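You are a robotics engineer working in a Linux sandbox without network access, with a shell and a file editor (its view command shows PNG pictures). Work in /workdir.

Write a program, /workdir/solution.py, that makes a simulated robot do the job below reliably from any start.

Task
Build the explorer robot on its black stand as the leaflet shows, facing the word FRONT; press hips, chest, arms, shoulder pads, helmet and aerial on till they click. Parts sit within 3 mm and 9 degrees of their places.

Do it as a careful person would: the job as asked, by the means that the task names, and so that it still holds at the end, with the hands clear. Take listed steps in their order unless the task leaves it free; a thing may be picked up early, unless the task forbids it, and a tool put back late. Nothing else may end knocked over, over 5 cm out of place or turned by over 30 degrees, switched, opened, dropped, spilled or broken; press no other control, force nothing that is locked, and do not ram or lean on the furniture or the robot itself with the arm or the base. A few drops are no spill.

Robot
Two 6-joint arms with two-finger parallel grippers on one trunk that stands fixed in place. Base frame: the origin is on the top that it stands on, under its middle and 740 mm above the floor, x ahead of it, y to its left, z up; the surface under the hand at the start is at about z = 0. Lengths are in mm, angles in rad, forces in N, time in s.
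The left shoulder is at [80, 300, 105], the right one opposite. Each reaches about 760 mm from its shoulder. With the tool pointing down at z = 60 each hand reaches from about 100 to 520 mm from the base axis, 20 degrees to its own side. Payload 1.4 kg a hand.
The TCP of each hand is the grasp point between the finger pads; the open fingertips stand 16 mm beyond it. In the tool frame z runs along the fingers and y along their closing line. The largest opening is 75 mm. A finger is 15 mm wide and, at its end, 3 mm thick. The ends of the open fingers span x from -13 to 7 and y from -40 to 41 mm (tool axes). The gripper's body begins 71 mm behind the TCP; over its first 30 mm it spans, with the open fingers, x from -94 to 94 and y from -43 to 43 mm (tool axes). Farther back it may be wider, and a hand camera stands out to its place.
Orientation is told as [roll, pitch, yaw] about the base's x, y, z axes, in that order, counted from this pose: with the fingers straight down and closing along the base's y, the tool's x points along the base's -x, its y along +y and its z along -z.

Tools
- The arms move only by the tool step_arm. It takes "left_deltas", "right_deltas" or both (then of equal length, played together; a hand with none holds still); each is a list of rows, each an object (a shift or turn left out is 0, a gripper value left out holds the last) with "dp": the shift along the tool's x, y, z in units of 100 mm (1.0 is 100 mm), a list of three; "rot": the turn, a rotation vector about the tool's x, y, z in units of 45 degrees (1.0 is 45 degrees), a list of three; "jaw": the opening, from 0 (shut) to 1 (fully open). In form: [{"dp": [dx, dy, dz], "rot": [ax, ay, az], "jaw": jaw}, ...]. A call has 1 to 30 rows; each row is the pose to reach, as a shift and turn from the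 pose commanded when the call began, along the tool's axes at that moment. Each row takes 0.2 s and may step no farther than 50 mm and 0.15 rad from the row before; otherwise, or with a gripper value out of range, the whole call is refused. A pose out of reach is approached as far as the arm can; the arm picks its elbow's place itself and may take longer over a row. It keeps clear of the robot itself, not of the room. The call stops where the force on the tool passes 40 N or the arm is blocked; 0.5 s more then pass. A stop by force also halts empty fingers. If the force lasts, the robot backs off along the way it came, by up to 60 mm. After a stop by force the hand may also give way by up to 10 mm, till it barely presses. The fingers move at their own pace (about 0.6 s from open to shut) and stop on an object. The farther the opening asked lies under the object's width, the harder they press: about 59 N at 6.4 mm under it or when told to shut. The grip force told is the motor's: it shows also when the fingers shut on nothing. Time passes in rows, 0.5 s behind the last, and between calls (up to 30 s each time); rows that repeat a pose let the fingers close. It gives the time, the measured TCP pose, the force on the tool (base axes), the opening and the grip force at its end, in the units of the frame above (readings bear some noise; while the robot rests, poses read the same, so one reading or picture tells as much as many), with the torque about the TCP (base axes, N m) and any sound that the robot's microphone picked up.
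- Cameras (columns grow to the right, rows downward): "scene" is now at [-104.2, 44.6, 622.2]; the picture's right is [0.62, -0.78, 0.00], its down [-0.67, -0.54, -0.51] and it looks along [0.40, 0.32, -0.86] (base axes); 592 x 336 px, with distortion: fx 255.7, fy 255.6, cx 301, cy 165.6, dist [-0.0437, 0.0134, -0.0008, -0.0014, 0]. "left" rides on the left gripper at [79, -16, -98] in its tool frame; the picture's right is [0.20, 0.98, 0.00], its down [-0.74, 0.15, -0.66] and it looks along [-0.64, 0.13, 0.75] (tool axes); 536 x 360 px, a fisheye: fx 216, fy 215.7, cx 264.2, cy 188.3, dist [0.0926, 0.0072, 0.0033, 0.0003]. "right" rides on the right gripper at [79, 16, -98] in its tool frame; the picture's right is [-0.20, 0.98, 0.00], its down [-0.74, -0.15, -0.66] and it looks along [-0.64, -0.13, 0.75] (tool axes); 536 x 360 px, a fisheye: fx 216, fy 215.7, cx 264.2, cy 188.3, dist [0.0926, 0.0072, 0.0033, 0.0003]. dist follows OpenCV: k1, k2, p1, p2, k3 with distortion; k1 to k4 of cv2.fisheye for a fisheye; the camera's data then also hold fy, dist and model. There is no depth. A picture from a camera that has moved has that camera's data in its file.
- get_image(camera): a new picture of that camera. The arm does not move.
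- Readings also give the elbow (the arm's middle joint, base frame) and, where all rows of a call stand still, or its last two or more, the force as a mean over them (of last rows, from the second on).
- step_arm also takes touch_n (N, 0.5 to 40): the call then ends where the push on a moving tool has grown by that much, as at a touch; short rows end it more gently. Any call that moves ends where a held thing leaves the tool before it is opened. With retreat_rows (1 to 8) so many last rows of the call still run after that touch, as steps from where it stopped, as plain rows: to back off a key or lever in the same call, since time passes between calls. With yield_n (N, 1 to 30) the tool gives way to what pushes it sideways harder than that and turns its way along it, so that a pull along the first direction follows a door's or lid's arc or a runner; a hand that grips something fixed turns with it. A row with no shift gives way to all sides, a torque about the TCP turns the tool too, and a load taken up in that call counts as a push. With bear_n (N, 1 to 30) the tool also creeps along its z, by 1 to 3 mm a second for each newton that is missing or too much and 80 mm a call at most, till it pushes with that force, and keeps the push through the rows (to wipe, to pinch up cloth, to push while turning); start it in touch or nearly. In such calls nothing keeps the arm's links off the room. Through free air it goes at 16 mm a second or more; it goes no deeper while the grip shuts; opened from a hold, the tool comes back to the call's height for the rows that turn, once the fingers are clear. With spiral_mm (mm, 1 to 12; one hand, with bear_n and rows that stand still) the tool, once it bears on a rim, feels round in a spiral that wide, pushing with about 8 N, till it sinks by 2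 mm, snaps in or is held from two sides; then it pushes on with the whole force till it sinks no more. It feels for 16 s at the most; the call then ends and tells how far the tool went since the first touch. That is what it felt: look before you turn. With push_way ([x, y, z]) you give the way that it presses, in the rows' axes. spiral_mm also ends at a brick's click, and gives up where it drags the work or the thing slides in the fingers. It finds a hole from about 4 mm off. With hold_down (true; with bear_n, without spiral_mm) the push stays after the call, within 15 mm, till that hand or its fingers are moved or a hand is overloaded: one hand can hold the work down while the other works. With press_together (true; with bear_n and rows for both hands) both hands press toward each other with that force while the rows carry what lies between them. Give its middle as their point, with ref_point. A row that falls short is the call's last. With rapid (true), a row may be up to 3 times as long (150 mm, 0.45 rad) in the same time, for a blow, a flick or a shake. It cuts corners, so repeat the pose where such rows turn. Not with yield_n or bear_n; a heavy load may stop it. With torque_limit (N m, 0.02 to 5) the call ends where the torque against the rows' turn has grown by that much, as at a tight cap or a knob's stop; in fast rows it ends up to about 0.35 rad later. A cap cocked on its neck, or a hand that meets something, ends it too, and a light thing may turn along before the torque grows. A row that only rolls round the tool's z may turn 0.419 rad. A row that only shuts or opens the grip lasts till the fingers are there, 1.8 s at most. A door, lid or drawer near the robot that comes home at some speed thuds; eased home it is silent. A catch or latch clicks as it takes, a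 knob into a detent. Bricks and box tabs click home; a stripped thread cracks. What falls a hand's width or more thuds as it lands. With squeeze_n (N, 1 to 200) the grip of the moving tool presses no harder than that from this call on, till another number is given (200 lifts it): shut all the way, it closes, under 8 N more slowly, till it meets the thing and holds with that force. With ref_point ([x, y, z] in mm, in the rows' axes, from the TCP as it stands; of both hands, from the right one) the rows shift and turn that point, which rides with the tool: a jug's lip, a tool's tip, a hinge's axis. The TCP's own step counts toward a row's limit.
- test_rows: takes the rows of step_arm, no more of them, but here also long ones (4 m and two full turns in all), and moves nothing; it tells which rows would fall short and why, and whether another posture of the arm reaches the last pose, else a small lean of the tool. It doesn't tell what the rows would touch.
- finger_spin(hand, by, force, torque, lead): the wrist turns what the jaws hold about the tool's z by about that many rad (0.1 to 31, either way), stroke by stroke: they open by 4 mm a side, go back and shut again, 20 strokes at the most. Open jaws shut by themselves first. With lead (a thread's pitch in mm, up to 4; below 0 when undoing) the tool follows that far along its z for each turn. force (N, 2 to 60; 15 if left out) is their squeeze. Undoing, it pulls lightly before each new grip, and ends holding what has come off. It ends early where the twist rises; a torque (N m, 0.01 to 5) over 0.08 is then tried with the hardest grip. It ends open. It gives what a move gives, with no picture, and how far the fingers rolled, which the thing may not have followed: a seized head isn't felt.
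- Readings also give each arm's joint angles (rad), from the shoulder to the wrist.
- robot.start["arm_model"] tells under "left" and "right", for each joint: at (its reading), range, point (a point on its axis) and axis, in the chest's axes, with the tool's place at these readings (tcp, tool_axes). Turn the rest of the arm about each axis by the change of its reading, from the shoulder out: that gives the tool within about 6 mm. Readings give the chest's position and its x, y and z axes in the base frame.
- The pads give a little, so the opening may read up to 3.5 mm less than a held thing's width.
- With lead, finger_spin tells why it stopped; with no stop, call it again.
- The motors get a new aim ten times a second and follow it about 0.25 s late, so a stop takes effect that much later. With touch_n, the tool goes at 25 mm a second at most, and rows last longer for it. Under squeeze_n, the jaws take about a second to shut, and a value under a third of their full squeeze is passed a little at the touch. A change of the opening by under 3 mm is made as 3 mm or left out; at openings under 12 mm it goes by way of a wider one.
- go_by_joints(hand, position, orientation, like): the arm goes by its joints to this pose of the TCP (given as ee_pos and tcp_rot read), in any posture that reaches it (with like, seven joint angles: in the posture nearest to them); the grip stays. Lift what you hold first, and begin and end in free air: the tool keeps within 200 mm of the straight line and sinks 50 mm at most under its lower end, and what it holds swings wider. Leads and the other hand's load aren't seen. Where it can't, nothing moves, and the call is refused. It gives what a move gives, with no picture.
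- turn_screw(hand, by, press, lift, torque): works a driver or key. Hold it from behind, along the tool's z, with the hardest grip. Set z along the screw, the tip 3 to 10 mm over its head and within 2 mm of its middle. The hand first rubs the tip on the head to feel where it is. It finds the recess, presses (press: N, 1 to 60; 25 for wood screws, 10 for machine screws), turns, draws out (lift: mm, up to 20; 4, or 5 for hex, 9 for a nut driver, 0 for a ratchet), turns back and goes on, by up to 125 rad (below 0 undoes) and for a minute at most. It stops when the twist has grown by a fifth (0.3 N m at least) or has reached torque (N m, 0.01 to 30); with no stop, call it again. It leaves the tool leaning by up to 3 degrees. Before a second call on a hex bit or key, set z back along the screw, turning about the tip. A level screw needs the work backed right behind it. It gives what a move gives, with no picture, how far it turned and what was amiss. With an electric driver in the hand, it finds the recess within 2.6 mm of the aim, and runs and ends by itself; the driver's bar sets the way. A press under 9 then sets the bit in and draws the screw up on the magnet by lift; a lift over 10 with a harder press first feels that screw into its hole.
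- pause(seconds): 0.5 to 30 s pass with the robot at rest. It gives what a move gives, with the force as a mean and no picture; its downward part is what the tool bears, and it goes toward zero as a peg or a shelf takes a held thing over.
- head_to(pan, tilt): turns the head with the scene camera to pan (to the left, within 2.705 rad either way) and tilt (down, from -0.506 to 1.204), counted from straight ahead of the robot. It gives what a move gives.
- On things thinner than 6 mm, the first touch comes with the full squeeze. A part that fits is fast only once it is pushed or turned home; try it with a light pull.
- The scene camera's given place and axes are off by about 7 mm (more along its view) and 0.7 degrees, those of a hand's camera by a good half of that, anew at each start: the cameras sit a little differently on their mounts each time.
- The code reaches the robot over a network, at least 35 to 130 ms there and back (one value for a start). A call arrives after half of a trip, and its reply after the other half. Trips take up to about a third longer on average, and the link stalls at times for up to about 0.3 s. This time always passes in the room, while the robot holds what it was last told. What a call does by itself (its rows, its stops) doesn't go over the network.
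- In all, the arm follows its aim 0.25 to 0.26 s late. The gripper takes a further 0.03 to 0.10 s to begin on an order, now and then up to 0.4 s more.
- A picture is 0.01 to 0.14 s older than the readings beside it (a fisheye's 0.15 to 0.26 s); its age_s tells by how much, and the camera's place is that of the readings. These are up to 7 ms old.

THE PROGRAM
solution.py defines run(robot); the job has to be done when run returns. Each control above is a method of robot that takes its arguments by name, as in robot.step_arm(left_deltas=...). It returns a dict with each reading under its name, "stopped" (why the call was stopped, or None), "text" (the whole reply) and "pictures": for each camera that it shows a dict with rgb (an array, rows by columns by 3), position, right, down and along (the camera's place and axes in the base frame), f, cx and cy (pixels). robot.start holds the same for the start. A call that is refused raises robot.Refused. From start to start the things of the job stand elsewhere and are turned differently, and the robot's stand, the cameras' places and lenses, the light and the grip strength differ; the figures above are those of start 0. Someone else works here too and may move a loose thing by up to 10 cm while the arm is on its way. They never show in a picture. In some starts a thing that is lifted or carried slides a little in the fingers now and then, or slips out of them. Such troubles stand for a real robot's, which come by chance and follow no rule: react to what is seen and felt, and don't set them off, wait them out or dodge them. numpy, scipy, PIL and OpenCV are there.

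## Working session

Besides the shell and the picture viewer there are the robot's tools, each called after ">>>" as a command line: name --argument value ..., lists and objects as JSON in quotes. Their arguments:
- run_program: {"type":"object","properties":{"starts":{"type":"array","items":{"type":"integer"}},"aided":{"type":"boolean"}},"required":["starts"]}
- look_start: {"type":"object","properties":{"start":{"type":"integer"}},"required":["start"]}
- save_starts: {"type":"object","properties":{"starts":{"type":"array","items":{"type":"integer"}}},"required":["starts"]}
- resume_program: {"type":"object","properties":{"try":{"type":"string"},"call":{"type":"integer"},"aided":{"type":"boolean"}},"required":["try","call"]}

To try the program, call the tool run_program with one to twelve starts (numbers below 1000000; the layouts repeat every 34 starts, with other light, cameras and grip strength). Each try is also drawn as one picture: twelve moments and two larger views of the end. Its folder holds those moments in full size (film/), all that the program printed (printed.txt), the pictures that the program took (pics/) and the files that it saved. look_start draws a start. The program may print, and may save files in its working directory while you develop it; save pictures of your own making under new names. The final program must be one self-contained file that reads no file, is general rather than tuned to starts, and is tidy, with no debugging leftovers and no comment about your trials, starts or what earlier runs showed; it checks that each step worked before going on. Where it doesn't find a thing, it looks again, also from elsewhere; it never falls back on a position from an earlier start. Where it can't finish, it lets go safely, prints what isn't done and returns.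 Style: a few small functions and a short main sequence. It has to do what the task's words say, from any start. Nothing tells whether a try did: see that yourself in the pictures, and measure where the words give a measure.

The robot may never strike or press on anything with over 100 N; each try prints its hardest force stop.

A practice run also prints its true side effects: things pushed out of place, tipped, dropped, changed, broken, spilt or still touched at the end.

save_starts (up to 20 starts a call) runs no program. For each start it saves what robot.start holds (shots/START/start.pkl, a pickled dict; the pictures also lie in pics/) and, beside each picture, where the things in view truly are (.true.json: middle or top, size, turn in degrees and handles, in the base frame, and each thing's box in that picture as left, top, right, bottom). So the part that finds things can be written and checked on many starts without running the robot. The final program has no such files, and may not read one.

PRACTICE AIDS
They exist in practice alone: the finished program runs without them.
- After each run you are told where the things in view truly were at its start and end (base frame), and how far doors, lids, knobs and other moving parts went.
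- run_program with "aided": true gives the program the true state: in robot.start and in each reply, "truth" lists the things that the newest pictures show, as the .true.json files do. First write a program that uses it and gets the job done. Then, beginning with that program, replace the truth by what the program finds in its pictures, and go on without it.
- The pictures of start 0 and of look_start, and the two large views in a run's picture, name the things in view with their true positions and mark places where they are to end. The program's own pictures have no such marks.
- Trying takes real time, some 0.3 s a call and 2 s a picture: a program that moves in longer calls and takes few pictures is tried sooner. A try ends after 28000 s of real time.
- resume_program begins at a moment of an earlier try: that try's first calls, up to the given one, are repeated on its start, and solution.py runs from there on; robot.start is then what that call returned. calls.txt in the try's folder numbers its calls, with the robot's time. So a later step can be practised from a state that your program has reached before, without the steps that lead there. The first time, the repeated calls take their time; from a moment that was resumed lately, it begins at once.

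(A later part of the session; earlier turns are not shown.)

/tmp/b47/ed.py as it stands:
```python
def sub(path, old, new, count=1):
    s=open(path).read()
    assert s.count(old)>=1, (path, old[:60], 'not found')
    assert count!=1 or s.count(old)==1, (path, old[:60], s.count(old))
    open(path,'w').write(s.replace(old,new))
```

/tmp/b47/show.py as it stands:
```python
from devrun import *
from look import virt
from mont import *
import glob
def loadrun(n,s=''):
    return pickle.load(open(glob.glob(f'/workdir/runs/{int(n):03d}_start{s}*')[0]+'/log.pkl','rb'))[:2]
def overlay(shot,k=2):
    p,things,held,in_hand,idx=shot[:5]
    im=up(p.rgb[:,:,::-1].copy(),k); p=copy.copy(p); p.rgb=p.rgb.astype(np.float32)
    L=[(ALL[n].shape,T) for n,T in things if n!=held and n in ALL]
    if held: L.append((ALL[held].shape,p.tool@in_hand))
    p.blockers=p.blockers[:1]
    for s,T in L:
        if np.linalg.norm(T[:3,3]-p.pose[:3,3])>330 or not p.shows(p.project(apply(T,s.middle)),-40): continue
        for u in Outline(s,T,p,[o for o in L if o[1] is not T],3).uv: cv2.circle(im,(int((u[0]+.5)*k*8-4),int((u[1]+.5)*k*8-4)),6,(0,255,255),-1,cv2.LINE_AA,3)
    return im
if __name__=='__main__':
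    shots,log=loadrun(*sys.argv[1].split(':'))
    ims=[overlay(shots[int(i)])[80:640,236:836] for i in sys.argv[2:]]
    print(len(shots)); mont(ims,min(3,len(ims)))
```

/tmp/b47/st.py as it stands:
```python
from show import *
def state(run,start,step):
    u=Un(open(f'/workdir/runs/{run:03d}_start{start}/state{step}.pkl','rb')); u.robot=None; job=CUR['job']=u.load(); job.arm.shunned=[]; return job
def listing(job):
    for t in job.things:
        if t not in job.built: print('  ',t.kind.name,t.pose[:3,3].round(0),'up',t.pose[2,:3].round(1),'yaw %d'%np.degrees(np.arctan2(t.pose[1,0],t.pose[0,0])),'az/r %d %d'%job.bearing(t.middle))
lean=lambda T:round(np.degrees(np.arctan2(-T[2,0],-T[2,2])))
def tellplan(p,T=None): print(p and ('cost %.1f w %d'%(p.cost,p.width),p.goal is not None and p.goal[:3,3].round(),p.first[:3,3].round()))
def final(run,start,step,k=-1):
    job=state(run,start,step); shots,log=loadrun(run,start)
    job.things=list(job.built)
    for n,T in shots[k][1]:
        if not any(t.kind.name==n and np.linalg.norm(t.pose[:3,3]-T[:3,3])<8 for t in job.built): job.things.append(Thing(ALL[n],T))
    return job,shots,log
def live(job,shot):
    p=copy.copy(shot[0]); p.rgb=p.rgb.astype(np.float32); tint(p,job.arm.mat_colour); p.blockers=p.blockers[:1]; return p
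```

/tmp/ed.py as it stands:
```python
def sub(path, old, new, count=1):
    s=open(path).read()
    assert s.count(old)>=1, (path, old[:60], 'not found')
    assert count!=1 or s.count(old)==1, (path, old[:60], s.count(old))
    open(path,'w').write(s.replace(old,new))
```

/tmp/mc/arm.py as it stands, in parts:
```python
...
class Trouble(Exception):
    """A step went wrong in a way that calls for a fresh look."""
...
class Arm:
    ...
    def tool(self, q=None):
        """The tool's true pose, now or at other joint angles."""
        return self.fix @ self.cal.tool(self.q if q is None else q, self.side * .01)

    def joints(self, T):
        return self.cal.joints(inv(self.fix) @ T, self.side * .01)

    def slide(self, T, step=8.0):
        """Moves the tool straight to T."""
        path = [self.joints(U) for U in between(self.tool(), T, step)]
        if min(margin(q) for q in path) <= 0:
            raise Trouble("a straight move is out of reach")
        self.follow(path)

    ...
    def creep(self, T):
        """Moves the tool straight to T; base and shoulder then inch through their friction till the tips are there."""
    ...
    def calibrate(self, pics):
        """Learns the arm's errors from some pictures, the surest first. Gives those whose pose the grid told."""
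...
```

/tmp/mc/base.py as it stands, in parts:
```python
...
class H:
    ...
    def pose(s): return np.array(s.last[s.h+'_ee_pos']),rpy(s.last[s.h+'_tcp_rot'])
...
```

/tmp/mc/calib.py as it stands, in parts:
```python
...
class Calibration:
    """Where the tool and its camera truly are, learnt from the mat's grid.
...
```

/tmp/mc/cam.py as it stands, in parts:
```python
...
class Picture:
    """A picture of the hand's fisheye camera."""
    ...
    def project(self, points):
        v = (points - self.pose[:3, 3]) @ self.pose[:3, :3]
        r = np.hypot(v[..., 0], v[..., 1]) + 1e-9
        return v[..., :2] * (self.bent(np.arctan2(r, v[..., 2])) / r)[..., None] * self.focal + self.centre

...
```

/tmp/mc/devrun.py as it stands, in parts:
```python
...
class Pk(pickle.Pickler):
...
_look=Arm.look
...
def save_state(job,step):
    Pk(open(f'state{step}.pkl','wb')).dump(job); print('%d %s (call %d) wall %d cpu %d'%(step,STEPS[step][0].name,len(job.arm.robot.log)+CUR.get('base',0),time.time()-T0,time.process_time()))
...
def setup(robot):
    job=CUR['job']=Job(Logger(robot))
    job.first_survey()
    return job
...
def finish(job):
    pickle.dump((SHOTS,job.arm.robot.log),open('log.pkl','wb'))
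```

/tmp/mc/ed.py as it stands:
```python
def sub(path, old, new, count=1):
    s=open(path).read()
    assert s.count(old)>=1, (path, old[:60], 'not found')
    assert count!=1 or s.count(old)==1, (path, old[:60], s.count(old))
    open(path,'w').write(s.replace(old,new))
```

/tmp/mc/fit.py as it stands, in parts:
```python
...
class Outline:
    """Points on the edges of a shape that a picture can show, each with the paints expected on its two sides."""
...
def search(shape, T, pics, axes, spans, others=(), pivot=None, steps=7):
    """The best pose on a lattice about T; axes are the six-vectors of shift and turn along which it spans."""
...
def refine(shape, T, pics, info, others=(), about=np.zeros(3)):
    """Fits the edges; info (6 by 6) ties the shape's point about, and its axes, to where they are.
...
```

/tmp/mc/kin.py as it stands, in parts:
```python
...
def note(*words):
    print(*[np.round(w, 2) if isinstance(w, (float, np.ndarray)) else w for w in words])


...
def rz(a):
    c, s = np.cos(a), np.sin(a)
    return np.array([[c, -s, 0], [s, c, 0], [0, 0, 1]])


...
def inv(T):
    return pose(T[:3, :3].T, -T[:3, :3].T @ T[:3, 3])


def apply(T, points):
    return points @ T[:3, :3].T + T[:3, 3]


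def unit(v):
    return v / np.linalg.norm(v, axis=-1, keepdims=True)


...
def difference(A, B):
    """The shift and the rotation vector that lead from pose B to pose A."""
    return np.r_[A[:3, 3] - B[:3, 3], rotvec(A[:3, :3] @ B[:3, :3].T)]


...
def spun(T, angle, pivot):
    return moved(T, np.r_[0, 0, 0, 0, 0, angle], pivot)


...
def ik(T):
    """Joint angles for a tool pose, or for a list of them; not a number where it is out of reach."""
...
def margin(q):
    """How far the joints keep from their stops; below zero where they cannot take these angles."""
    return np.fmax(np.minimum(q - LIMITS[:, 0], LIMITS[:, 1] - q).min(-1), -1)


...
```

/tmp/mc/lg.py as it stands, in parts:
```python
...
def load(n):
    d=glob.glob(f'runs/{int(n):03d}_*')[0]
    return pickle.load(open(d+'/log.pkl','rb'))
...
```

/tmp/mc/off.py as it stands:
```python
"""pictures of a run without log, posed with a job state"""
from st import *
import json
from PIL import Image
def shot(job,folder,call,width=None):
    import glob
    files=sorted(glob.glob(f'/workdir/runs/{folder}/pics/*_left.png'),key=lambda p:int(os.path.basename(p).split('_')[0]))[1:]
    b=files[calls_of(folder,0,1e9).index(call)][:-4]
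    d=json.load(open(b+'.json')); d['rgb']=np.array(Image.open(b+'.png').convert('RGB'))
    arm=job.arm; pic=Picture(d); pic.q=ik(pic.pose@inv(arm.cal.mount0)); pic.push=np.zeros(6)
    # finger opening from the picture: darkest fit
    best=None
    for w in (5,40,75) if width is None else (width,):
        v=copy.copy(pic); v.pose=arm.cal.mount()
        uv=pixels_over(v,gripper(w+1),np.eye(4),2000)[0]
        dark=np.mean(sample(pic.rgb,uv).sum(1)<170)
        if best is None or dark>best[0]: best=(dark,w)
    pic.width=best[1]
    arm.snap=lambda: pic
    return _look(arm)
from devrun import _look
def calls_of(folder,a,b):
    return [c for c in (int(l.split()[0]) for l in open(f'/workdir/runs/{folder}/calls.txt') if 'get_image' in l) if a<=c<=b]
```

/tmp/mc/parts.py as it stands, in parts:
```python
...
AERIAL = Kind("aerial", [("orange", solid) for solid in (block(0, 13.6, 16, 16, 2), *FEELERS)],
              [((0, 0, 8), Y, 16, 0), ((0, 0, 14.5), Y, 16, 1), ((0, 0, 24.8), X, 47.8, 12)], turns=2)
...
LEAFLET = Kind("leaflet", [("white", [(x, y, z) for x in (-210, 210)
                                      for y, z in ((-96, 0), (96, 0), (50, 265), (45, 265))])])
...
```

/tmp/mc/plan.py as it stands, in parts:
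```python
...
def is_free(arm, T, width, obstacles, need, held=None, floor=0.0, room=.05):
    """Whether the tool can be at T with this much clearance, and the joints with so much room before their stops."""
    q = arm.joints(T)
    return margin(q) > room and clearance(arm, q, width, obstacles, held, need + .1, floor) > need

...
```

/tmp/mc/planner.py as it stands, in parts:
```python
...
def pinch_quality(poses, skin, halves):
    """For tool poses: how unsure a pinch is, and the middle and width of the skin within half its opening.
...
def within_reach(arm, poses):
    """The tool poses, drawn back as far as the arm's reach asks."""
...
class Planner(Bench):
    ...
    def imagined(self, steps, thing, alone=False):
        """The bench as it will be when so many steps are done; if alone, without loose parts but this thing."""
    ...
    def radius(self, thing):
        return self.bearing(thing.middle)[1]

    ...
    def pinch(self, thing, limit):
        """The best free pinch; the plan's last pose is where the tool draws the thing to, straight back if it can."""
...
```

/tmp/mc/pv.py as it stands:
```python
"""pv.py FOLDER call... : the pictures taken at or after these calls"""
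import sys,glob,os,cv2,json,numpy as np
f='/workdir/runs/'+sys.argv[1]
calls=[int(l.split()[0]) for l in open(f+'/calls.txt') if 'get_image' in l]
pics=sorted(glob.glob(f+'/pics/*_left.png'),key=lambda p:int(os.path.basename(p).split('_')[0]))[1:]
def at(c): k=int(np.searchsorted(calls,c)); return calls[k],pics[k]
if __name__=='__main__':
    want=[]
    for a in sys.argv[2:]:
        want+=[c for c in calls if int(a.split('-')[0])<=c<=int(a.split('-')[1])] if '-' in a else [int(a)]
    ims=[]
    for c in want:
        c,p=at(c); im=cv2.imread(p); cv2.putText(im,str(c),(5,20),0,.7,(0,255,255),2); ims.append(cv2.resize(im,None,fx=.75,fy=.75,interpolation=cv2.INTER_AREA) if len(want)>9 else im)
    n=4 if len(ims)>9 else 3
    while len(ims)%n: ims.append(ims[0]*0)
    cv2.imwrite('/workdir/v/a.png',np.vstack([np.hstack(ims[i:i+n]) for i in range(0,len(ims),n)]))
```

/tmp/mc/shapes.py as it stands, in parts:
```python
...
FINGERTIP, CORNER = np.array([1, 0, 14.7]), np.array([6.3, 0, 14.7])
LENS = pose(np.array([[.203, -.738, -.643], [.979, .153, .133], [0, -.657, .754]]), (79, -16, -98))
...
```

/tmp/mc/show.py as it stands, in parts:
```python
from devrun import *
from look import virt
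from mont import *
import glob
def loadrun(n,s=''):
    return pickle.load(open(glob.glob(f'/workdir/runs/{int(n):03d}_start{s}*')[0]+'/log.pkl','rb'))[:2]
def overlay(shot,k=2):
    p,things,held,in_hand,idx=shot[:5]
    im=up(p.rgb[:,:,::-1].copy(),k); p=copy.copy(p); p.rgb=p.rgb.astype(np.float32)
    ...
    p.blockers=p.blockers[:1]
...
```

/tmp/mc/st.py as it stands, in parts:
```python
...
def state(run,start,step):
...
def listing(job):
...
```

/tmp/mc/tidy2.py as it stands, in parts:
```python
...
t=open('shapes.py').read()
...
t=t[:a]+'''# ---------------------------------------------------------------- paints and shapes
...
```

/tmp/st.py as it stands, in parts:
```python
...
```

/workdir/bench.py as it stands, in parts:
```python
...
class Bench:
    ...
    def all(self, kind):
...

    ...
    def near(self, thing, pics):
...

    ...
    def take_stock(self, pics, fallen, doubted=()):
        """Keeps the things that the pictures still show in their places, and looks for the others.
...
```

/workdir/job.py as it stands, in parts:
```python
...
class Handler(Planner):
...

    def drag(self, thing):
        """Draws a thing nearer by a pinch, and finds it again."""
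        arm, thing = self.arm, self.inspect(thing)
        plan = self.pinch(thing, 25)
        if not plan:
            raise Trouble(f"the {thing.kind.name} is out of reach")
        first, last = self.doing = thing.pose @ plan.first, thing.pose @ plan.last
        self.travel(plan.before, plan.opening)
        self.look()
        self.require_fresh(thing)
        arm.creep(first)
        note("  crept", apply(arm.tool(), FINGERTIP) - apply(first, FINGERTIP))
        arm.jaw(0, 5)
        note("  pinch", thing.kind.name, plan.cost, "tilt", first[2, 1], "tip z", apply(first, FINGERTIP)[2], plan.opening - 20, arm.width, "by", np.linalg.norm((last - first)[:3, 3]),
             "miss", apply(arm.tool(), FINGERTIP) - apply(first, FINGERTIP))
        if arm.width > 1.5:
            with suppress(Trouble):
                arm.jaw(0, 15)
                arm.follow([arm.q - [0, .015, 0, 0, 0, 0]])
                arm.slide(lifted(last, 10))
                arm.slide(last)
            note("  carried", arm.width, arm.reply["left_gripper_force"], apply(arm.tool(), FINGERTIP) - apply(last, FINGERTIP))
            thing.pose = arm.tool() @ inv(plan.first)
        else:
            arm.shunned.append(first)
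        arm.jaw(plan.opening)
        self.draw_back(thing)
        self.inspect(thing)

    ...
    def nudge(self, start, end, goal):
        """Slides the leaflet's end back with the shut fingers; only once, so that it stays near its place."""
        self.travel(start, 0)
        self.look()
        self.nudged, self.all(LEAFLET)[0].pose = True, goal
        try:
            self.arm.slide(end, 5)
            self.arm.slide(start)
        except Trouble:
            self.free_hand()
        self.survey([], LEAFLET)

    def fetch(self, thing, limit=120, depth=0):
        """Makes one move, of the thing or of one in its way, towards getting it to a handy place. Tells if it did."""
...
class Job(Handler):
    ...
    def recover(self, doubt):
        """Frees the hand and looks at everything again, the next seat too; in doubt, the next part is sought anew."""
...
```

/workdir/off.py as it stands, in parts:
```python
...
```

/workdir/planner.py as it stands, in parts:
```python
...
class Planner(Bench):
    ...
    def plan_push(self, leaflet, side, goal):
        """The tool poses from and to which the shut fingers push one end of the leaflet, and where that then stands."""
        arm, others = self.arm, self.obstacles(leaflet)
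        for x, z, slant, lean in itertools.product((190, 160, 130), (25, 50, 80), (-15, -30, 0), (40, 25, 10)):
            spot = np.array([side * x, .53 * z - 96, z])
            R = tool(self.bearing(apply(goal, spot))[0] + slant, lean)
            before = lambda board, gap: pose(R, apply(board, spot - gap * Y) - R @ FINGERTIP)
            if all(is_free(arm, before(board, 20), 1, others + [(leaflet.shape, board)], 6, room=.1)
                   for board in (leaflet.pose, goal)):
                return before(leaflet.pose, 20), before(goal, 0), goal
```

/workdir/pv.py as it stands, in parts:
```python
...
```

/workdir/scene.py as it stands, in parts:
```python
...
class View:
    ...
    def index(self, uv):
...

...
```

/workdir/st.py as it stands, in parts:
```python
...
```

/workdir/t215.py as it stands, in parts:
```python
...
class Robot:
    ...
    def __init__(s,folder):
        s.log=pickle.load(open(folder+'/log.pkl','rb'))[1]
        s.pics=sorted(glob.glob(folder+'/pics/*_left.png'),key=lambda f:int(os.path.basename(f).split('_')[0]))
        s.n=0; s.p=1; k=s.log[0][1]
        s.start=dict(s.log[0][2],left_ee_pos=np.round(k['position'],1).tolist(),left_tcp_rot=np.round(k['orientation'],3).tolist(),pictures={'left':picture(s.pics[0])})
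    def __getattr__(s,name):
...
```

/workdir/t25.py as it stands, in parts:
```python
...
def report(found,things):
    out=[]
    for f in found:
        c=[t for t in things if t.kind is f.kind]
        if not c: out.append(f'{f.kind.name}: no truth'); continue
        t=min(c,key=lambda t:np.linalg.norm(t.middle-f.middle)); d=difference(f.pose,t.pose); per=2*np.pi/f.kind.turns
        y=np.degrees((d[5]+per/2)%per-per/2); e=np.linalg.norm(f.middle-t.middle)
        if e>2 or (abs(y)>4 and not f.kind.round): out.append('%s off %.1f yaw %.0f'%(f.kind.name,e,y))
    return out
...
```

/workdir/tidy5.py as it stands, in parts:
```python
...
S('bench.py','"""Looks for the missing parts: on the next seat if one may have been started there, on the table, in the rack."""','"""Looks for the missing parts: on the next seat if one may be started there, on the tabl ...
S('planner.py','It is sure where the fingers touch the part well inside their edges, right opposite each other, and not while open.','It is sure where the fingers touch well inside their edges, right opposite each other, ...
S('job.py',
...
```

```bash
cd /workdir; python3 - <<'E'
import sys,json,numpy as np
from job import *
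np.set_printoptions(precision=2,suppress=True)
import glob,os
for folder,cs in (('071_start560080',(202,225,239,261)),('071_start437073',(209,253))):
    f='runs/'+folder
    calls=[int(l.split()[0]) for l in open(f+'/calls.txt') if 'get_image' in l]
    pics=sorted(glob.glob(f+'/pics/*_left.png'),key=lambda p:int(os.path.basename(p).split('_')[0]))[1:]
    for c in cs:
        d=json.load(open(pics[calls.index(c)][:-4]+'.json')); C=pose(np.array([d['right'],d['down'],d['along']]).T,d['position']); T=C@inv(LENS); print(folder,c,ik(T),T[:3,3],'z',T[:3,2],'y',T[:3,1])
E
python3 pv.py 071_start560080 300-470
```

```text
071_start560080 202 [-0.13  1.14  0.94  0.09  0.79 -1.59] [752.33 302.07  20.95] z [ 0.67 -0.62 -0.41] y [0.55 0.05 0.83]
071_start560080 225 [-0.07  1.11  0.94  0.25  1.03 -1.94] [752.04 298.66  18.36] z [ 0.68 -0.47 -0.57] y [ 0.5  -0.28  0.82]
071_start560080 239 [-0.12  1.15  0.94  0.06  0.84 -1.54] [757.15 303.03  19.29] z [ 0.7  -0.59 -0.4 ] y [0.55 0.09 0.83]
071_start560080 261 [-0.12  1.15  0.99  0.04  0.83 -1.84] [756.42 304.47  10.49] z [ 0.68 -0.59 -0.42] y [ 0.42 -0.15  0.89]
071_start437073 209 [-0.2   1.09  1.07 -0.16  0.89  1.04] [718.78 299.03  43.59] z [ 0.82 -0.47 -0.33] y [-0.15  0.37 -0.91]
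071_start437073 253 [-0.22  1.17  0.95 -0.09  0.89  1.3 ] [731.46 311.19  45.82] z [ 0.82 -0.46 -0.34] y [-0.31  0.14 -0.94]
```

```bash
cd /workdir; cat t215.py; cat t99.py | head -80; grep -n "^def refine" -A40 fit.py | head -70; grep -n "^def search" -A22 fit.py
```

```text
from st import *
from PIL import Image
def picture(f): return dict(json.load(open(f[:-4]+'.json')),rgb=np.array(Image.open(f).convert('RGB')))
class Robot:
    class Refused(Exception): pass
    def __init__(s,folder):
        s.log=pickle.load(open(folder+'/log.pkl','rb'))[1]
        s.pics=sorted(glob.glob(folder+'/pics/*_left.png'),key=lambda f:int(os.path.basename(f).split('_')[0]))
        s.n=0; s.p=1; k=s.log[0][1]
        s.start=dict(s.log[0][2],left_ee_pos=np.round(k['position'],1).tolist(),left_tcp_rot=np.round(k['orientation'],3).tolist(),pictures={'left':picture(s.pics[0])})
    def __getattr__(s,name):
        def call(**kw):
            was,args,reply=s.log[s.n]; s.n+=1; assert was==name
            if name=='get_image': s.p+=1; return dict(reply,pictures={'left':picture(s.pics[s.p-1])})
            return reply
        return call
for a in sys.argv[1:]:
    run,start=map(int,a.split(':'))
    job=CUR['job']=Job(Robot(f'/workdir/runs/{run:03d}_start{start}')); job.first_survey()
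    old=state(run,start,0)
    print(a,'moved',max(min(np.linalg.norm(t.middle-o.middle) for o in old.things if o.kind is t.kind) for t in job.things).round(1),'off table:',[t.kind.name for t in job.things if not job.on_table(t.middle)])
    im=np.zeros((1170//3+1,860//3+1,3),np.uint8); ij=lambda p:(int(p[0]/3),int((p[1]+210)/3))
    for p in job.brink: im[ij(p)[::-1]]=(0,0,200)
    for t in job.things: cv2.circle(im,ij(t.middle),3,(0,255,0),-1)
    cv2.circle(im,ij(BASE),20,(255,255,0),1)
    cv2.imwrite(f'/tmp/brink_{run}_{start}.png',im[::-1])
"""dry planner from the state 0 of a run: t99.py RUN:start [step]"""
from st import *
import t10
from t10 import Dry
t10.V='-v' in sys.argv
def poke_cost(job,thing):
    arm, corner = job.arm, np.array([FINGER[0][2], 0, FINGER[0][0]])
    top = thing.pose @ pose(p=thing.shape.high * Z)
    for h in (0,180,90,270):
        poses = np.array([top @ pose(tool(h, lean)) @ pose(p=-corner) for lean in range(0, 73, 6)])
        c=comfort(arm, poses) + comfort(arm, lifted(poses, 25))
        print('    poke',h,c.round(1),[round(clearance(arm, arm.joints(lifted(T, 15)), 16, job.obstacles()),1) if k<np.inf else None for T,k in zip(poses,c)])
if __name__=='__main__':
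    run,start=map(int,sys.argv[1].split(':')); first=int(sys.argv[2]) if len(sys.argv)>2 and sys.argv[2]!='-v' else 0
    job=state(run,start,first); job.__class__=Dry
    if os.environ.get('OFF'):
        d=float(os.environ['OFF'])-job.arm.cal.x[3]; job.arm.cal.x[3]+=d; job.arm.cal.x[18]+=300*d
    print('stand',job.all(STAND)[0].pose[:3,3],job.bearing(job.all(STAND)[0].middle)); listing(job)
    for step in range(first,20):
        try:
            job.build()

        except Trouble as e:
            print('  FAIL',step,repr(e)); s=job.seat(); t=[t for t in job.loose() if t.kind is s.kind][0]; t.pose=s.at(); job.built.append(t)
100:def refine(shape, T, pics, info, others=(), about=np.zeros(3)):
101-    """Fits the edges; info (6 by 6) ties the shape's point about, and its axes, to where they are.
102-
103-    Gives the pose, the share of edges found and their number."""
104-    anchor = T @ pose(p=about)
105-    for reach in (3, 2, 1.5, 1.5):
106-        pivot, lines = apply(T, about), [Outline(shape, T, pic, others) for pic in pics]
107-        terms = [(line.motion(pivot), *line.misses(reach), line.weight) for line in lines if len(line.uv)]
108-        J, e, trust, full = map(np.concatenate, zip((np.zeros((0, 6)), [], [], []), *terms))
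109-        d, off = np.zeros(6), difference(anchor, T @ pose(p=about))
110-        for scale in (reach / 2, reach / 3, reach / 3):
111-            W = trust / (1 + ((e - J @ d) / scale) ** 2) ** 2
112-            d = np.linalg.solve(J.T * W @ J + info, J.T * W @ e + info @ off)
113-        T = moved(T, d, pivot)
114-    return T, float(W.sum() / (full.sum() + 3)), float(full.sum())
115-
116-def locate(shape, T, pic, point, others=()):
117-    """Like refine, for an upright shape that may seem some millimetres off across the line of sight to a point."""
118-    ray, tie = unit(point - pic.pose[:3, 3]), np.diag([10, 10, 30, 1e7, 1e7, 1e3])
119-    side = unit(np.cross(ray, Z))
120-    far = search(shape, T, [pic], np.pad([side, np.cross(side, ray)], ((0, 0), (0, 3))), (4, 4), others)
121-    near, far = (refine(shape, U, [pic], tie, others) for U in (T, far))
122-    return far if far[1] > 1.25 * near[1] else near
83:def search(shape, T, pics, axes, spans, others=(), pivot=None, steps=7):
84-    """The best pose on a lattice about T; axes are the six-vectors of shift and turn along which it spans."""
85-    pivot = apply(T, shape.middle) if pivot is None else pivot
86-    lattice = np.stack(np.meshgrid(*[np.linspace(-span, span, 2 * steps + 1) for span in spans]), -1)
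87-    lattice = lattice.reshape(-1, len(spans)) @ axes
88-    total = np.zeros(len(lattice))
89-    for pic in pics:
90-        line = Outline(shape, T, pic, others, 4.0)
91-        if len(line.uv):
92-            offset = np.rint(2 * line.motion(pivot) @ lattice.T).astype(int)
93-            n = min(np.abs(offset).max() + 1, 120)
94-            score = line.profile(n / 2)[0]
95-            width = int(n / steps / 2) * 2 + 1
96-            score = cv2.blur(cv2.dilate(score, np.ones((1, width), np.uint8)), (width, 1))
97-            total += line.weight @ np.take_along_axis(score, np.clip(offset, -n, n) + n, 1)
98-    return moved(T, lattice[total.argmax()], pivot)
99-
100-def refine(shape, T, pics, info, others=(), about=np.zeros(3)):
101-    """Fits the edges; info (6 by 6) ties the shape's point about, and its axes, to where they are.
102-
103-    Gives the pose, the share of edges found and their number."""
104-    anchor = T @ pose(p=about)
105-    for reach in (3, 2, 1.5, 1.5):
```

```bash
cd /workdir; cat > t219.py <<'E'
"""rebuilds the state of a logless run from its pictures"""
from off import *
def rebuild(folder,upto,frm=0):
    job=state(57,32,0); arm=job.arm; arm.cal=Calibration(arm.cal.mount0); job.things=[]; job.built=[]; arm.fix=np.eye(4)
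    files=sorted(glob.glob(f'/workdir/runs/{folder}/pics/*_left.png'),key=lambda p:int(os.path.basename(p).split('_')[0]))[1:]
    calls=calls_of(folder,0,1e9); last=[arm.q]
    def raw(c,w):
        b=files[calls.index(c)][:-4]; d=json.load(open(b+'.json')); d['rgb']=np.array(Image.open(b+'.png').convert('RGB'))
        pic=Picture(d); pic.q=ik(pic.pose@inv(arm.cal.mount0)); pic.push=np.clip((pic.q-last[0])/.002,-1,1)*.01; last[0]=pic.q; pic.width=w; return pic
    def look(c,w=75):
        pic=raw(c,w); arm.snap=lambda: pic; arm.q=pic.q; arm.side=pic.push*100; p=_look(arm); del arm.snap; return p
    job.take_stock(arm.calibrate([raw(c,(50,25,8,35,75)[k%5]) for k,c in enumerate(calls[:12])]),False)
    for c in calls[12:]:
        if frm<=c<upto: look(c,40)
    return job,look
import glob
from devrun import _look
if __name__=='__main__':
    folder,first=sys.argv[1],int(sys.argv[2]); seqs=[tuple(map(int,a.split(','))) for a in sys.argv[3:]]
    job,look=rebuild(folder,first,100); listing(job); Pk(open(f'/tmp/{folder}.pkl','wb')).dump(job)
    ims=[]
    for a,b,c in seqs:
        pics=[look(a),look(b)]; t=job.all(AERIAL)[0]; job.take_stock(pics,True,[t]); t=job.all(AERIAL)[0]
        print('aerial',t.pose[:3,3].round(1),'yaw %.0f'%np.degrees(np.arctan2(t.pose[1,0],t.pose[0,0])),'up',t.pose[2,:3],'r %d'%job.radius(t))
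        pic=look(c,25); others=job.near(t,[pic]); ray=unit(t.middle-pic.pose[:3,3]); side=unit(np.cross(ray,Z))
        T=search(t.shape,t.pose,[pic],np.pad([side,np.cross(side,ray)],((0,0),(0,3))),(14,14),others,steps=14)
        T,share,count=refine(t.shape,T,[pic],np.diag([.3,.3,.3,1e6,1e6,100]),others)
        d=difference(T,t.pose); print('  close view',pic.grid is not None,'share %.2f count %d'%(share,count),'shift',d*[1,1,1,57,57,57],'in tool',d[:3]@pic.tool[:3,:3],'ray',d[:3]@ray)
        goal=pic.tool@pose(p=40*Z)
        for name,U in (('was',t.pose),('now',T)):
            print('  ',name,[round(float(pinch_quality((goal@pose(p=e*Z))[None],apply(U,AERIAL.skin),np.array([12.]))[0][0]),1) for e in (-6,-3,0,3,6,9)])
        im=pic.rgb.astype(np.uint8).copy(); im=cv2.resize(im,None,fx=4,fy=4,interpolation=cv2.INTER_CUBIC)
        for U,col in ((t.pose,(0,255,255)),(T,(0,255,0))):
            for u in Outline(t.shape,U,pic,others).uv: cv2.circle(im,(int(u[0]*4+2),int(u[1]*4+2)),1,col,-1)
        ims.append(im[200:760,840:1340,::-1])
    cv2.imwrite(f'v/{folder}.png',np.hstack(ims))
E
export OMP_NUM_THREADS=1; (timeout 170 python3 -u t219.py 071_start560080 198 198,200,202 220,222,225 235,237,239 257,259,261 > /tmp/a.txt 2>&1 & timeout 170 python3 -u t219.py 071_start437073 205 205,207,209 249,251,253 > /tmp/b.txt 2>&1; wait); grep -v "boot\|shin\|thigh\|tank\|pad\|flag\|lantern\|backpack" /tmp/a.txt /tmp/b.txt -h | cut -c1-220
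```

```text
found 23 missing [] []
   stand [447. 264.   0.] up [ 0. -0.  1.] yaw -132 az/r -6 395
   leaflet [602.  53.  -0.] up [-0. -0.  1.] yaw -128 az/r -26 602
   waist [528. 479.  -0.] up [ 0. -0.  1.] yaw -167 az/r 18 512
   aerial [811. 318.   0.] up [-0.  0.  1.] yaw -144 az/r 0 760
   left arm [182. 238.  -0.] up [-0.  0.  1.] yaw -108 az/r -30 122
   hips [402. 525.   0.] up [ 0. -0.  1.] yaw -99 az/r 30 420
   rack [255. -38.   0.] up [-0.  0.  1.] yaw 47 az/r -60 388
   right arm [624. 550.   0.] up [-0. -0.  1.] yaw -118 az/r 23 625
   helmet [670. 599.   0.] up [0. 0. 1.] yaw -131 az/r 23 691
   chest [667. 379.   0.] up [-0.  0.  1.] yaw -132 az/r 4 630
found 23 missing [] [('aerial', 810.0, 318.0, [0.0, -0.0, 1.0])]
aerial [810.2 318.4   0. ] yaw -145 up [ 0. -0.  1.] r 760
  close view True share 0.28 count 81 shift [-0.189  0.182  0.293  0.    -0.     0.295] in tool [-0.026  0.177 -0.35 ] ray -0.29911448471242674
   was [30.0, 13.0, 11.5, 11.4, 11.4, 11.4]
   now [30.0, 14.4, 12.9, 12.9, 12.9, 12.9]
found 23 missing [] [('aerial', 811.0, 319.0, [-0.0, -0.0, 1.0])]
aerial [811.2 318.6  -0. ] yaw -144 up [-0. -0.  1.] r 761
  close view True share 0.29 count 88 shift [ 0.185  0.182  0.641  0.    -0.001 -1.215] in tool [ 0.289  0.567 -0.27 ] ray -0.2576435684061697
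   was [30.0, 30.0, 30.0, 30.0, 30.0, 30.0]
   now [30.0, 30.0, 30.0, 30.0, 30.0, 30.0]
found 23 missing [] [('aerial', 812.0, 319.0, [-0.0, 0.0, 1.0])]
aerial [812.4 318.8  -0. ] yaw -145 up [-0.  0.  1.] r 763
  close view False share 0.28 count 80 shift [ 0.05   0.287 -0.602  0.001 -0.     0.192] in tool [ 0.436 -0.498  0.098] ray -0.12003940721735464
   was [15.8, 13.0, 11.3, 11.2, 11.2, 11.2]
   now [16.1, 12.9, 8.9, 8.3, 8.3, 8.3]
found 23 missing [] [('aerial', 813.0, 319.0, [-0.0, -0.0, 1.0])]
aerial [812.9 319.4   0. ] yaw -145 up [-0. -0.  1.] r 763
  close view True share 0.31 count 80 shift [-0.617  0.078  0.606 -0.    -0.    -0.211] in tool [-0.314  0.339 -0.735] ray -0.5326825719187044
   was [30.0, 30.0, 30.0, 30.0, 30.0, 30.0]
   now [30.0, 30.0, 30.0, 30.0, 30.0, 30.0]
found 23 missing [] []
   stand [430. 251.   0.] up [0. 0. 1.] yaw -132 az/r -6 369
   leaflet [599.  89.   0.] up [-0. -0.  1.] yaw -132 az/r -21 576
   waist [405. 442.   0.] up [ 0. -0.  1.] yaw -173 az/r 22 380
   left arm [101. 147.  -0.] up [-0.  0.  1.] yaw -123 az/r -83 135
   hips [560. 499.   0.] up [ 0. -0.  1.] yaw -124 az/r 21 544
   rack [234. -49.   0.] up [-0.  0.  1.] yaw 47 az/r -64 377
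   chest [630. 394.   0.] up [0. 0. 1.] yaw -129 az/r 8 589
   aerial [701. 351.   0.] up [-0.  0.  1.] yaw -157 az/r 4 644
   helmet [690. 474.  -0.] up [-0. -0.  1.] yaw -131 az/r 14 658
   right arm [484. 562.   0.] up [ 0. -0.  1.] yaw -108 az/r 33 502
found 23 missing [] [('aerial', 780.0, 298.0, [-0.0, -0.0, 1.0])]
aerial [779.6 298.4   0. ] yaw -149 up [-0. -0.  1.] r 720
  close view True share 0.02 count 48 shift [ 2.295 14.499 13.569 -0.     0.    -0.554] in tool [-16.68   -6.882  -8.602] ray -0.021455151318903336
   was [17.1, 13.8, 12.3, 12.1, 30.0, 30.0]
   now [30.0, 30.0, 30.0, 30.0, 30.0, 30.0]
found 23 missing [] [('aerial', 793.0, 301.0, [-0.0, -0.0, 1.0])]
aerial [793.3 300.6  -0. ] yaw -163 up [-0. -0.  1.] r 733
  close view True share 0.30 count 51 shift [ 0.196  0.424  0.741 -0.    -0.     0.318] in tool [-0.471 -0.69  -0.262] ray -0.08043768305859324
   was [30.0, 16.4, 16.6, 15.0, 18.3, 21.1]
   now [30.0, 15.7, 16.0, 14.3, 17.3, 20.2]
```

```bash
cd /workdir; cat > t220.py <<'E'
from st import *
def load(f):
    u=Un(open(f,'rb')); u.robot=None; job=CUR['job']=u.load(); job.arm.shunned=[]; return job
for spec in sys.argv[1:]:
    if ':' in spec: job=state(*map(int,spec.split(':')),0)
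    else: job=load(f'/tmp/071_start{spec}.pkl')
    t=job.all(AERIAL)[0]
    if spec=='437073': t.pose=pose(rz(np.radians(-149)),(779.6,298.4,0))
    job=job.imagined(6,t,True); job.known_pinches={}
    leaf=job.all(LEAFLET)[0]; P=leaf.pose; side=np.sign(apply(inv(P),t.middle)[0])
    print(spec,'r %d'%job.radius(t),'in leaflet',apply(inv(P),t.middle).round())
    for a in (0,.14,.28,.42):
        leaf.pose=spun(P,side*a,apply(P,-side*90*X)); p=job.pinch(t,25)
        if p:
            T=t.pose@p.first; print('  ',a,'cost %.1f'%p.cost,'q',job.arm.joints(T).round(2),'z',T[:3,2].round(2),'y',T[:3,1].round(2),'tip',apply(T,FINGERTIP)[2].round(),'w %.0f'%(p.opening-20),'mid shift %.0f'%np.linalg.norm(leaf.middle-apply(P,LEAFLET.shape.middle)),flush=True)
        else: print('  ',a,None)
E
export OMP_NUM_THREADS=1; (timeout 170 python3 -u t220.py 560080 54:21 57:25 > /tmp/a.txt 2>&1 & timeout 170 python3 -u t220.py 437073 56:23 56:24 51:0 > /tmp/b.txt 2>&1; wait); cat /tmp/a.txt /tmp/b.txt; grep -n "^LEAFLET" -A3 parts.py; grep -n "^FEELERS" -A3 parts.py; grep -h -o '"name": "leaflet"[^}]*' runs/007_start*/truth.json | head -2
```

```text
560080 r 760 in leaflet [-338.   -3.   14.]
   0 cost 20.6 q [-0.07  1.32  0.73  0.05  0.88 -1.8 ] z [ 0.77 -0.54 -0.34] y [ 0.28 -0.19  0.94] tip 20.0 w 9 mid shift 0
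   0.14 cost 10.1 q [-0.05  1.35  0.52  0.35  1.47  1.85] z [ 0.85 -0.   -0.53] y [-0.51 -0.27 -0.81] tip 21.0 w 5 mid shift 13
   0.28 cost 7.2 q [-0.    1.31  0.58  0.34  1.65  1.96] z [ 0.83  0.14 -0.55] y [-0.48 -0.34 -0.81] tip 20.0 w 5 mid shift 25
   0.42 cost 7.7 q [0.01 1.32 0.57 0.35 1.68 1.94] z [ 0.82  0.16 -0.55] y [-0.48 -0.33 -0.82] tip 20.0 w 5 mid shift 38
54:21 r 682 in leaflet [-262.  -22.   14.]
   0 cost 9.8 q [-0.13  1.18  0.65  0.5   1.17  1.28] z [ 0.67 -0.3  -0.68] y [-0.66  0.18 -0.73] tip 19.0 w 5 mid shift 0
   0.14 cost 4.4 q [-0.07  1.07  0.81  0.47  0.98 -1.55] z [ 0.58 -0.51 -0.63] y [0.76 0.06 0.65] tip 18.0 w 4 mid shift 13
   0.28 cost 1.7 q [0.08 1.14 0.66 0.45 1.93 0.52] z [ 0.72  0.29 -0.63] y [-0.48  0.86 -0.17] tip 12.0 w 5 mid shift 25
   0.42 cost 1.9 q [0.09 1.13 0.67 0.42 1.87 0.17] z [ 0.75  0.22 -0.62] y [-0.24  0.97  0.06] tip 14.0 w 5 mid shift 38
57:25 r 766 in leaflet [-415.   -0.   14.]
   0 cost 12.8 q [ 0.    1.36  0.53  0.12  1.38 -1.29] z [ 0.9 -0.2 -0.4] y [0.44 0.27 0.86] tip 21.0 w 5 mid shift 0
   0.14 cost 12.9 q [-0.02  1.38  0.49  0.26  1.77  1.88] z [ 0.84  0.21 -0.5 ] y [-0.43 -0.31 -0.85] tip 21.0 w 6 mid shift 13
   0.28 cost 12.2 q [-0.02  1.37  0.49  0.26  1.77  1.92] z [ 0.84  0.2  -0.5 ] y [-0.42 -0.34 -0.84] tip 21.0 w 5 mid shift 25
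   0.42 cost 12.9 q [-0.    1.38  0.49  0.25  1.83  1.92] z [ 0.84  0.25 -0.49] y [-0.4  -0.33 -0.85] tip 21.0 w 5 mid shift 38
437073 r 720 in leaflet [-276.   -9.   14.]
   0 cost 21.0 q [-0.14  1.28  0.62  0.27  1.06  1.36] z [ 0.8  -0.33 -0.5 ] y [-0.49  0.14 -0.86] tip 23.0 w 6 mid shift 0
   0.14 cost 9.0 q [-0.1   1.22  0.72  0.28  1.24  1.65] z [ 0.79 -0.2  -0.58] y [-0.61 -0.13 -0.78] tip 19.0 w 5 mid shift 13
   0.28 cost 3.7 q [-0.03  1.16  0.8   0.32  1.51  1.95] z [ 0.76  0.02 -0.65] y [-0.6  -0.38 -0.7 ] tip 17.0 w 4 mid shift 25
   0.42 cost 3.0 q [ 0.08  1.18  0.71  0.27  1.56 -0.81] z [ 0.83 -0.02 -0.56] y [0.44 0.64 0.63] tip 17.0 w 4 mid shift 38
56:23 r 748 in leaflet [-312.  -25.   14.]
   0 None
   0.14 cost 12.1 q [-0.07  1.31  0.59  0.2   1.47  1.78] z [ 0.83 -0.09 -0.54] y [-0.55 -0.28 -0.79] tip 22.0 w 5 mid shift 13
   0.28 cost 6.6 q [-0.03  1.3   0.57  0.26  1.64  1.89] z [ 0.82  0.04 -0.57] y [-0.52 -0.36 -0.77] tip 20.0 w 5 mid shift 25
   0.42 cost 6.6 q [-0.01  1.28  0.64  0.2   1.72  1.92] z [ 0.83  0.11 -0.55] y [-0.48 -0.38 -0.79] tip 20.0 w 5 mid shift 38
56:24 r 764 in leaflet [-405.  -42.   14.]
   0 cost 12.5 q [-0.06  1.37  0.49  0.18  1.35 -1.26] z [ 0.89 -0.19 -0.42] y [0.46 0.34 0.82] tip 21.0 w 5 mid shift 0
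   0.14 cost 11.0 q [-0.07  1.37  0.5   0.28  1.78  1.93] z [ 0.82  0.24 -0.52] y [-0.41 -0.39 -0.83] tip 21.0 w 5 mid shift 13
   0.28 cost 11.4 q [-0.07  1.37  0.49  0.3   1.76  1.95] z [ 0.82  0.22 -0.52] y [-0.41 -0.4  -0.82] tip 22.0 w 4 mid shift 25
   0.42 cost 11.5 q [-0.07  1.36  0.51  0.27  1.78  1.85] z [ 0.83  0.24 -0.51] y [-0.43 -0.31 -0.85] tip 21.0 w 5 mid shift 38
51:0 r 701 in leaflet [-266.  -55.   14.]
   0 cost 8.1 q [-0.18  1.31  0.62 -0.    1.17  0.68] z [ 0.89 -0.29 -0.36] y [-0.08  0.67 -0.74] tip 20.0 w 6 mid shift 0
   0.14 cost 2.7 q [-0.07  1.13  0.77  0.45  1.58  1.83] z [ 0.69  0.   -0.73] y [-0.69 -0.32 -0.65] tip 18.0 w 4 mid shift 13
   0.28 cost 2.4 q [-0.07  1.13  0.78  0.44  1.58  1.88] z [ 0.68  0.   -0.73] y [-0.68 -0.37 -0.64] tip 17.0 w 4 mid shift 25
   0.42 cost 2.5 q [-0.07  1.1   0.85  0.35  1.56  1.88] z [ 0.71 -0.01 -0.7 ] y [-0.66 -0.37 -0.66] tip 17.0 w 4 mid shift 38
148:LEAFLET = Kind("leaflet", [("white", [(x, y, z) for x in (-210, 210)
149-                                      for y, z in ((-96, 0), (96, 0), (50, 265), (45, 265))])])
150-RACK = Kind("rack", [("black", block(0, 20, 28, 96, 3)), bore(20, 9.4, y=32), bore(20, 9.4, y=-32)], turns=2)
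151-
100:FEELERS = [[(side * x, y, z) for x, z in ((8.2, 7.6), (5.6, 10), (23.9, 24.8), (21.3, 27.4)) for y in (-2.1, 2.1)]
101-           for side in (-1, 1)]
102-CLOTH = Shape(("green", [(x, y, z) for y in (-.5, .5) for x, z in ((4, 63), (4, 86), (32, 74.5))]))
103-PLATE = 16  # the height of the stand's plate
"name": "leaflet", "centre": [611.0, 107.0, 133.0], "size": [420.0, 193.0, 265.0], "yaw": -137.0, "tilt": 0, "foot_top_z": [0.0, 265.0]
"name": "leaflet", "centre": [592.0, 53.0, 133.0], "size": [420.0, 193.0, 265.0], "yaw": -131.0, "tilt": 0, "foot_top_z": [0.0, 265.0]
```

```bash
cd /workdir; cat > t221.py <<'E'
from st import *
shots,log=loadrun(60,57); job=state(60,57,0)
leaf=job.all(LEAFLET)[0]; P=leaf.pose
hist=[]
for s in shots:
    for n,T in s[1]:
        if n=='leaflet' and (not hist or np.abs(hist[-1]-T).max()>.01): hist.append(T); print(s[4],difference(T,P)*[1,1,1,57,57,57])
x,y=np.meshgrid(np.arange(-600,300,1.5),np.arange(300,-300,-1.5)); G=apply(P,np.dstack([x,y,0*x]))
good=[s[0] for s in shots if s[0].grid and s[0].pose[2,3]>170 and np.linalg.norm(s[0].pose[:2,3]-[600,450])<170]
good.sort(key=lambda p:apply(inv(P),p.pose[:3,3])[0]); print(len(good))
ims=[]
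for p in good[:40:10]:
    uv=p.project(G); uv=uv[0] if isinstance(uv,tuple) else uv
    im=cv2.remap(p.rgb.astype(np.uint8),uv[...,0].astype(np.float32),uv[...,1].astype(np.float32),cv2.INTER_LINEAR)
    for a,col in ((0,(255,255,0)),(.28,(255,0,0))):
        U=inv(P)@spun(P,-a,apply(P,90*X))
        for y0,y1 in ((-96,50),(-96,96)):
            c=apply(U,np.array([[-210,y0,0],[210,y0,0],[210,y1,0],[-210,y1,0.]])); cv2.polylines(im,[np.int32(np.c_[(c[:,0]+600)/1.5,(300-c[:,1])/1.5])],True,col,1)
    ims.append(im[...,::-1])
while len(ims)<4: ims.append(ims[0])
cv2.imwrite('v/a.png',np.vstack([np.hstack(ims[:2]),np.hstack(ims[2:])]))
E
python3 t221.py
```

```text
28 [0. 0. 0. 0. 0. 0.]
179 [  7.262 -10.284   0.      0.      0.     -7.98 ]
203 [ 11.804 -10.199   0.      0.     -0.002  -3.829]
2
```

View /workdir/v/a.png

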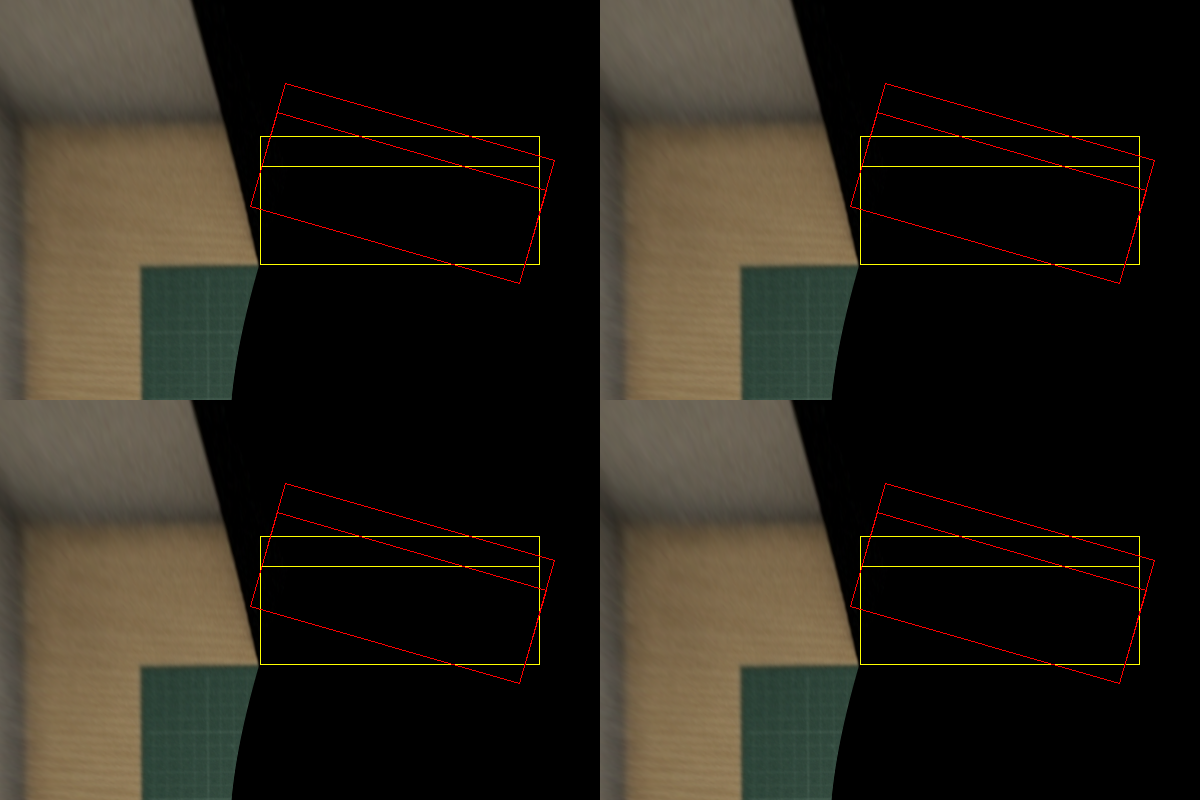

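```bash
cd /workdir; python3 - <<'E'
from ed import sub
sub('planner.py','''((190, 160, 130), (25, 50, 80), (-15, -30, 0), (40, 25, 10)):''','''((190, 160, 130, 100), (25, 50, 80), (-15, -30, 0), (40, 25, 55, 10)):''')
sub('planner.py','''            if all(is_free(arm, before(board, 20), 1, others + [(leaflet.shape, board)], 6, room=.1)
                   for board in (leaflet.pose, goal)):
''','''            reached = margin(arm.joints(before(goal, -6))) > .05
            if reached and all(is_free(arm, before(board, 20), 1, others + [(leaflet.shape, board)], 6, room=.1)
                               for board in (leaflet.pose, goal)):
                note("  push", x, z, slant, lean)
''')
sub('job.py','''        arm.creep(first)
        note("  crept", apply(arm.tool(), FINGERTIP) - apply(first, FINGERTIP))
''','''        self.straddle(thing, plan.first)
''')
sub('job.py','''    def drag(self, thing):''','''    def straddle(self, thing, grasp):
        """Inches the open fingers round a thing, till a picture shows it where they are meant to catch it."""
        arm, tie = self.arm, np.diag([1, 1, 1, 1e7, 1e7, 300])
        for again in (False, True, True, True):
            if again:
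                pic = self.look()
                others, ray = self.near(thing, [pic]), unit(thing.middle - pic.pose[:3, 3])
                across = np.pad([unit(np.cross(ray, Z)), unit(Z - ray[2] * ray)], ((0, 0), (0, 3)))
                T = search(thing.shape, thing.pose, [pic], across, (10, 10), others, steps=10)
                T, share, count = refine(thing.shape, T, [pic], tie, others, thing.shape.middle)
                short = apply(T @ grasp, FINGERTIP) - apply(arm.tool(), FINGERTIP)
                note("  straddle", share, count, pic.grid is not None, "moved", difference(T, thing.pose)[[0, 1, 2, 5]] * [1, 1, 1, 57], "short", short, "in tool", short @ pic.tool[:3, :3], "q2", arm.q[2])
                if share < .15 or count < 25 or np.linalg.norm(short) < 2.5:
                    return
                thing.pose = T
            arm.creep(within_reach(arm, (thing.pose @ grasp)[None])[0] if again else thing.pose @ grasp)
            note("  crept", apply(arm.tool(), FINGERTIP) - apply(thing.pose @ grasp, FINGERTIP))

    def drag(self, thing):''')
sub('job.py','''            self.arm.slide(end, 5)
''','''            self.arm.slide(end, 5)
            note("  nudged", self.arm.tool()[:3, 3] - end[:3, 3], self.arm.reply["left_wrist_force"])
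''')
E
grep -n "def rough_joints" -A8 calib.py; grep -n "def joints" -A12 calib.py; cat devsol.py
cat > solution.py <<'E'
import sys; sys.path.insert(0,'/workdir')
from devrun import *
def run(robot):
    job=setup(robot); save_state(job,0); P=job.all(LEAFLET)[0].pose
    _jaw=job.arm.jaw
    def jaw(o,s=200):
        _jaw(o,s)
        if s==5 and o==0: fix=job.arm.fix; job.arm.look(); job.arm.fix=fix
    job.arm.jaw=jaw
    for n in range(9):
        try:
            t=(job.all(AERIAL) or [None])[0]
            if t: print('AERIAL r',job.radius(t),'leaflet',difference(job.all(LEAFLET)[0].pose,P)*[1,1,1,57,57,57],'call',len(job.arm.robot.log))
            if t and job.radius(t)<670 and n: break
            if not t: raise Trouble('none')
            if not job.fetch(t): print('NO PLAN'); break
        except Trouble as e:
            print('trouble',e); job.arm.shunned+=job.doing; job.recover(False)
        except Exception: traceback.print_exc(file=sys.stdout); break
    finish(job); print(' '*1500)
E
```

```text
37:    def rough_joints(self, poses):
38-        """Joint angles for many tool poses at once, with only the offsets allowed for."""
39-        return ik(inv(self.trunk()) @ poses) - self.x[:6]
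40-
41-    def camera(self, q, terms):
42-        """The camera's pose, and how it changes with the unknowns."""
43-        T, points, axes = chain(q + terms @ self.x[:18])
44-        C, J = T @ self.mount(), np.zeros((6, 30))
45-        J[:, :18] = np.vstack([np.cross(axes, C[:3, 3] - points).T, axes.T]) @ terms
33:    def joints(self, T, push):
34-        q = ik(inv(self.trunk()) @ T)
35-        return q - self.terms(q, push) @ self.x[:18]
36-
37-    def rough_joints(self, poses):
38-        """Joint angles for many tool poses at once, with only the offsets allowed for."""
39-        return ik(inv(self.trunk()) @ poses) - self.x[:6]
40-
41-    def camera(self, q, terms):
42-        """The camera's pose, and how it changes with the unknowns."""
43-        T, points, axes = chain(q + terms @ self.x[:18])
44-        C, J = T @ self.mount(), np.zeros((6, 30))
45-        J[:, :18] = np.vstack([np.cross(axes, C[:3, 3] - points).T, axes.T]) @ terms
import sys; sys.path.insert(0,'/workdir')
from devrun import *
def run(robot): drive(robot)
```

```bash
cd /workdir; python3 - <<'E'
from ed import sub
sub('job.py','''            arm.creep(within_reach(arm, (thing.pose @ grasp)[None])[0] if again else thing.pose @ grasp)
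''','''            arm.creep(arm.fix @ within_reach(arm, inv(arm.fix) @ thing.pose @ grasp[None])[0])
''')
E
python3 -c "import solution"
```

```text
(no output)
```

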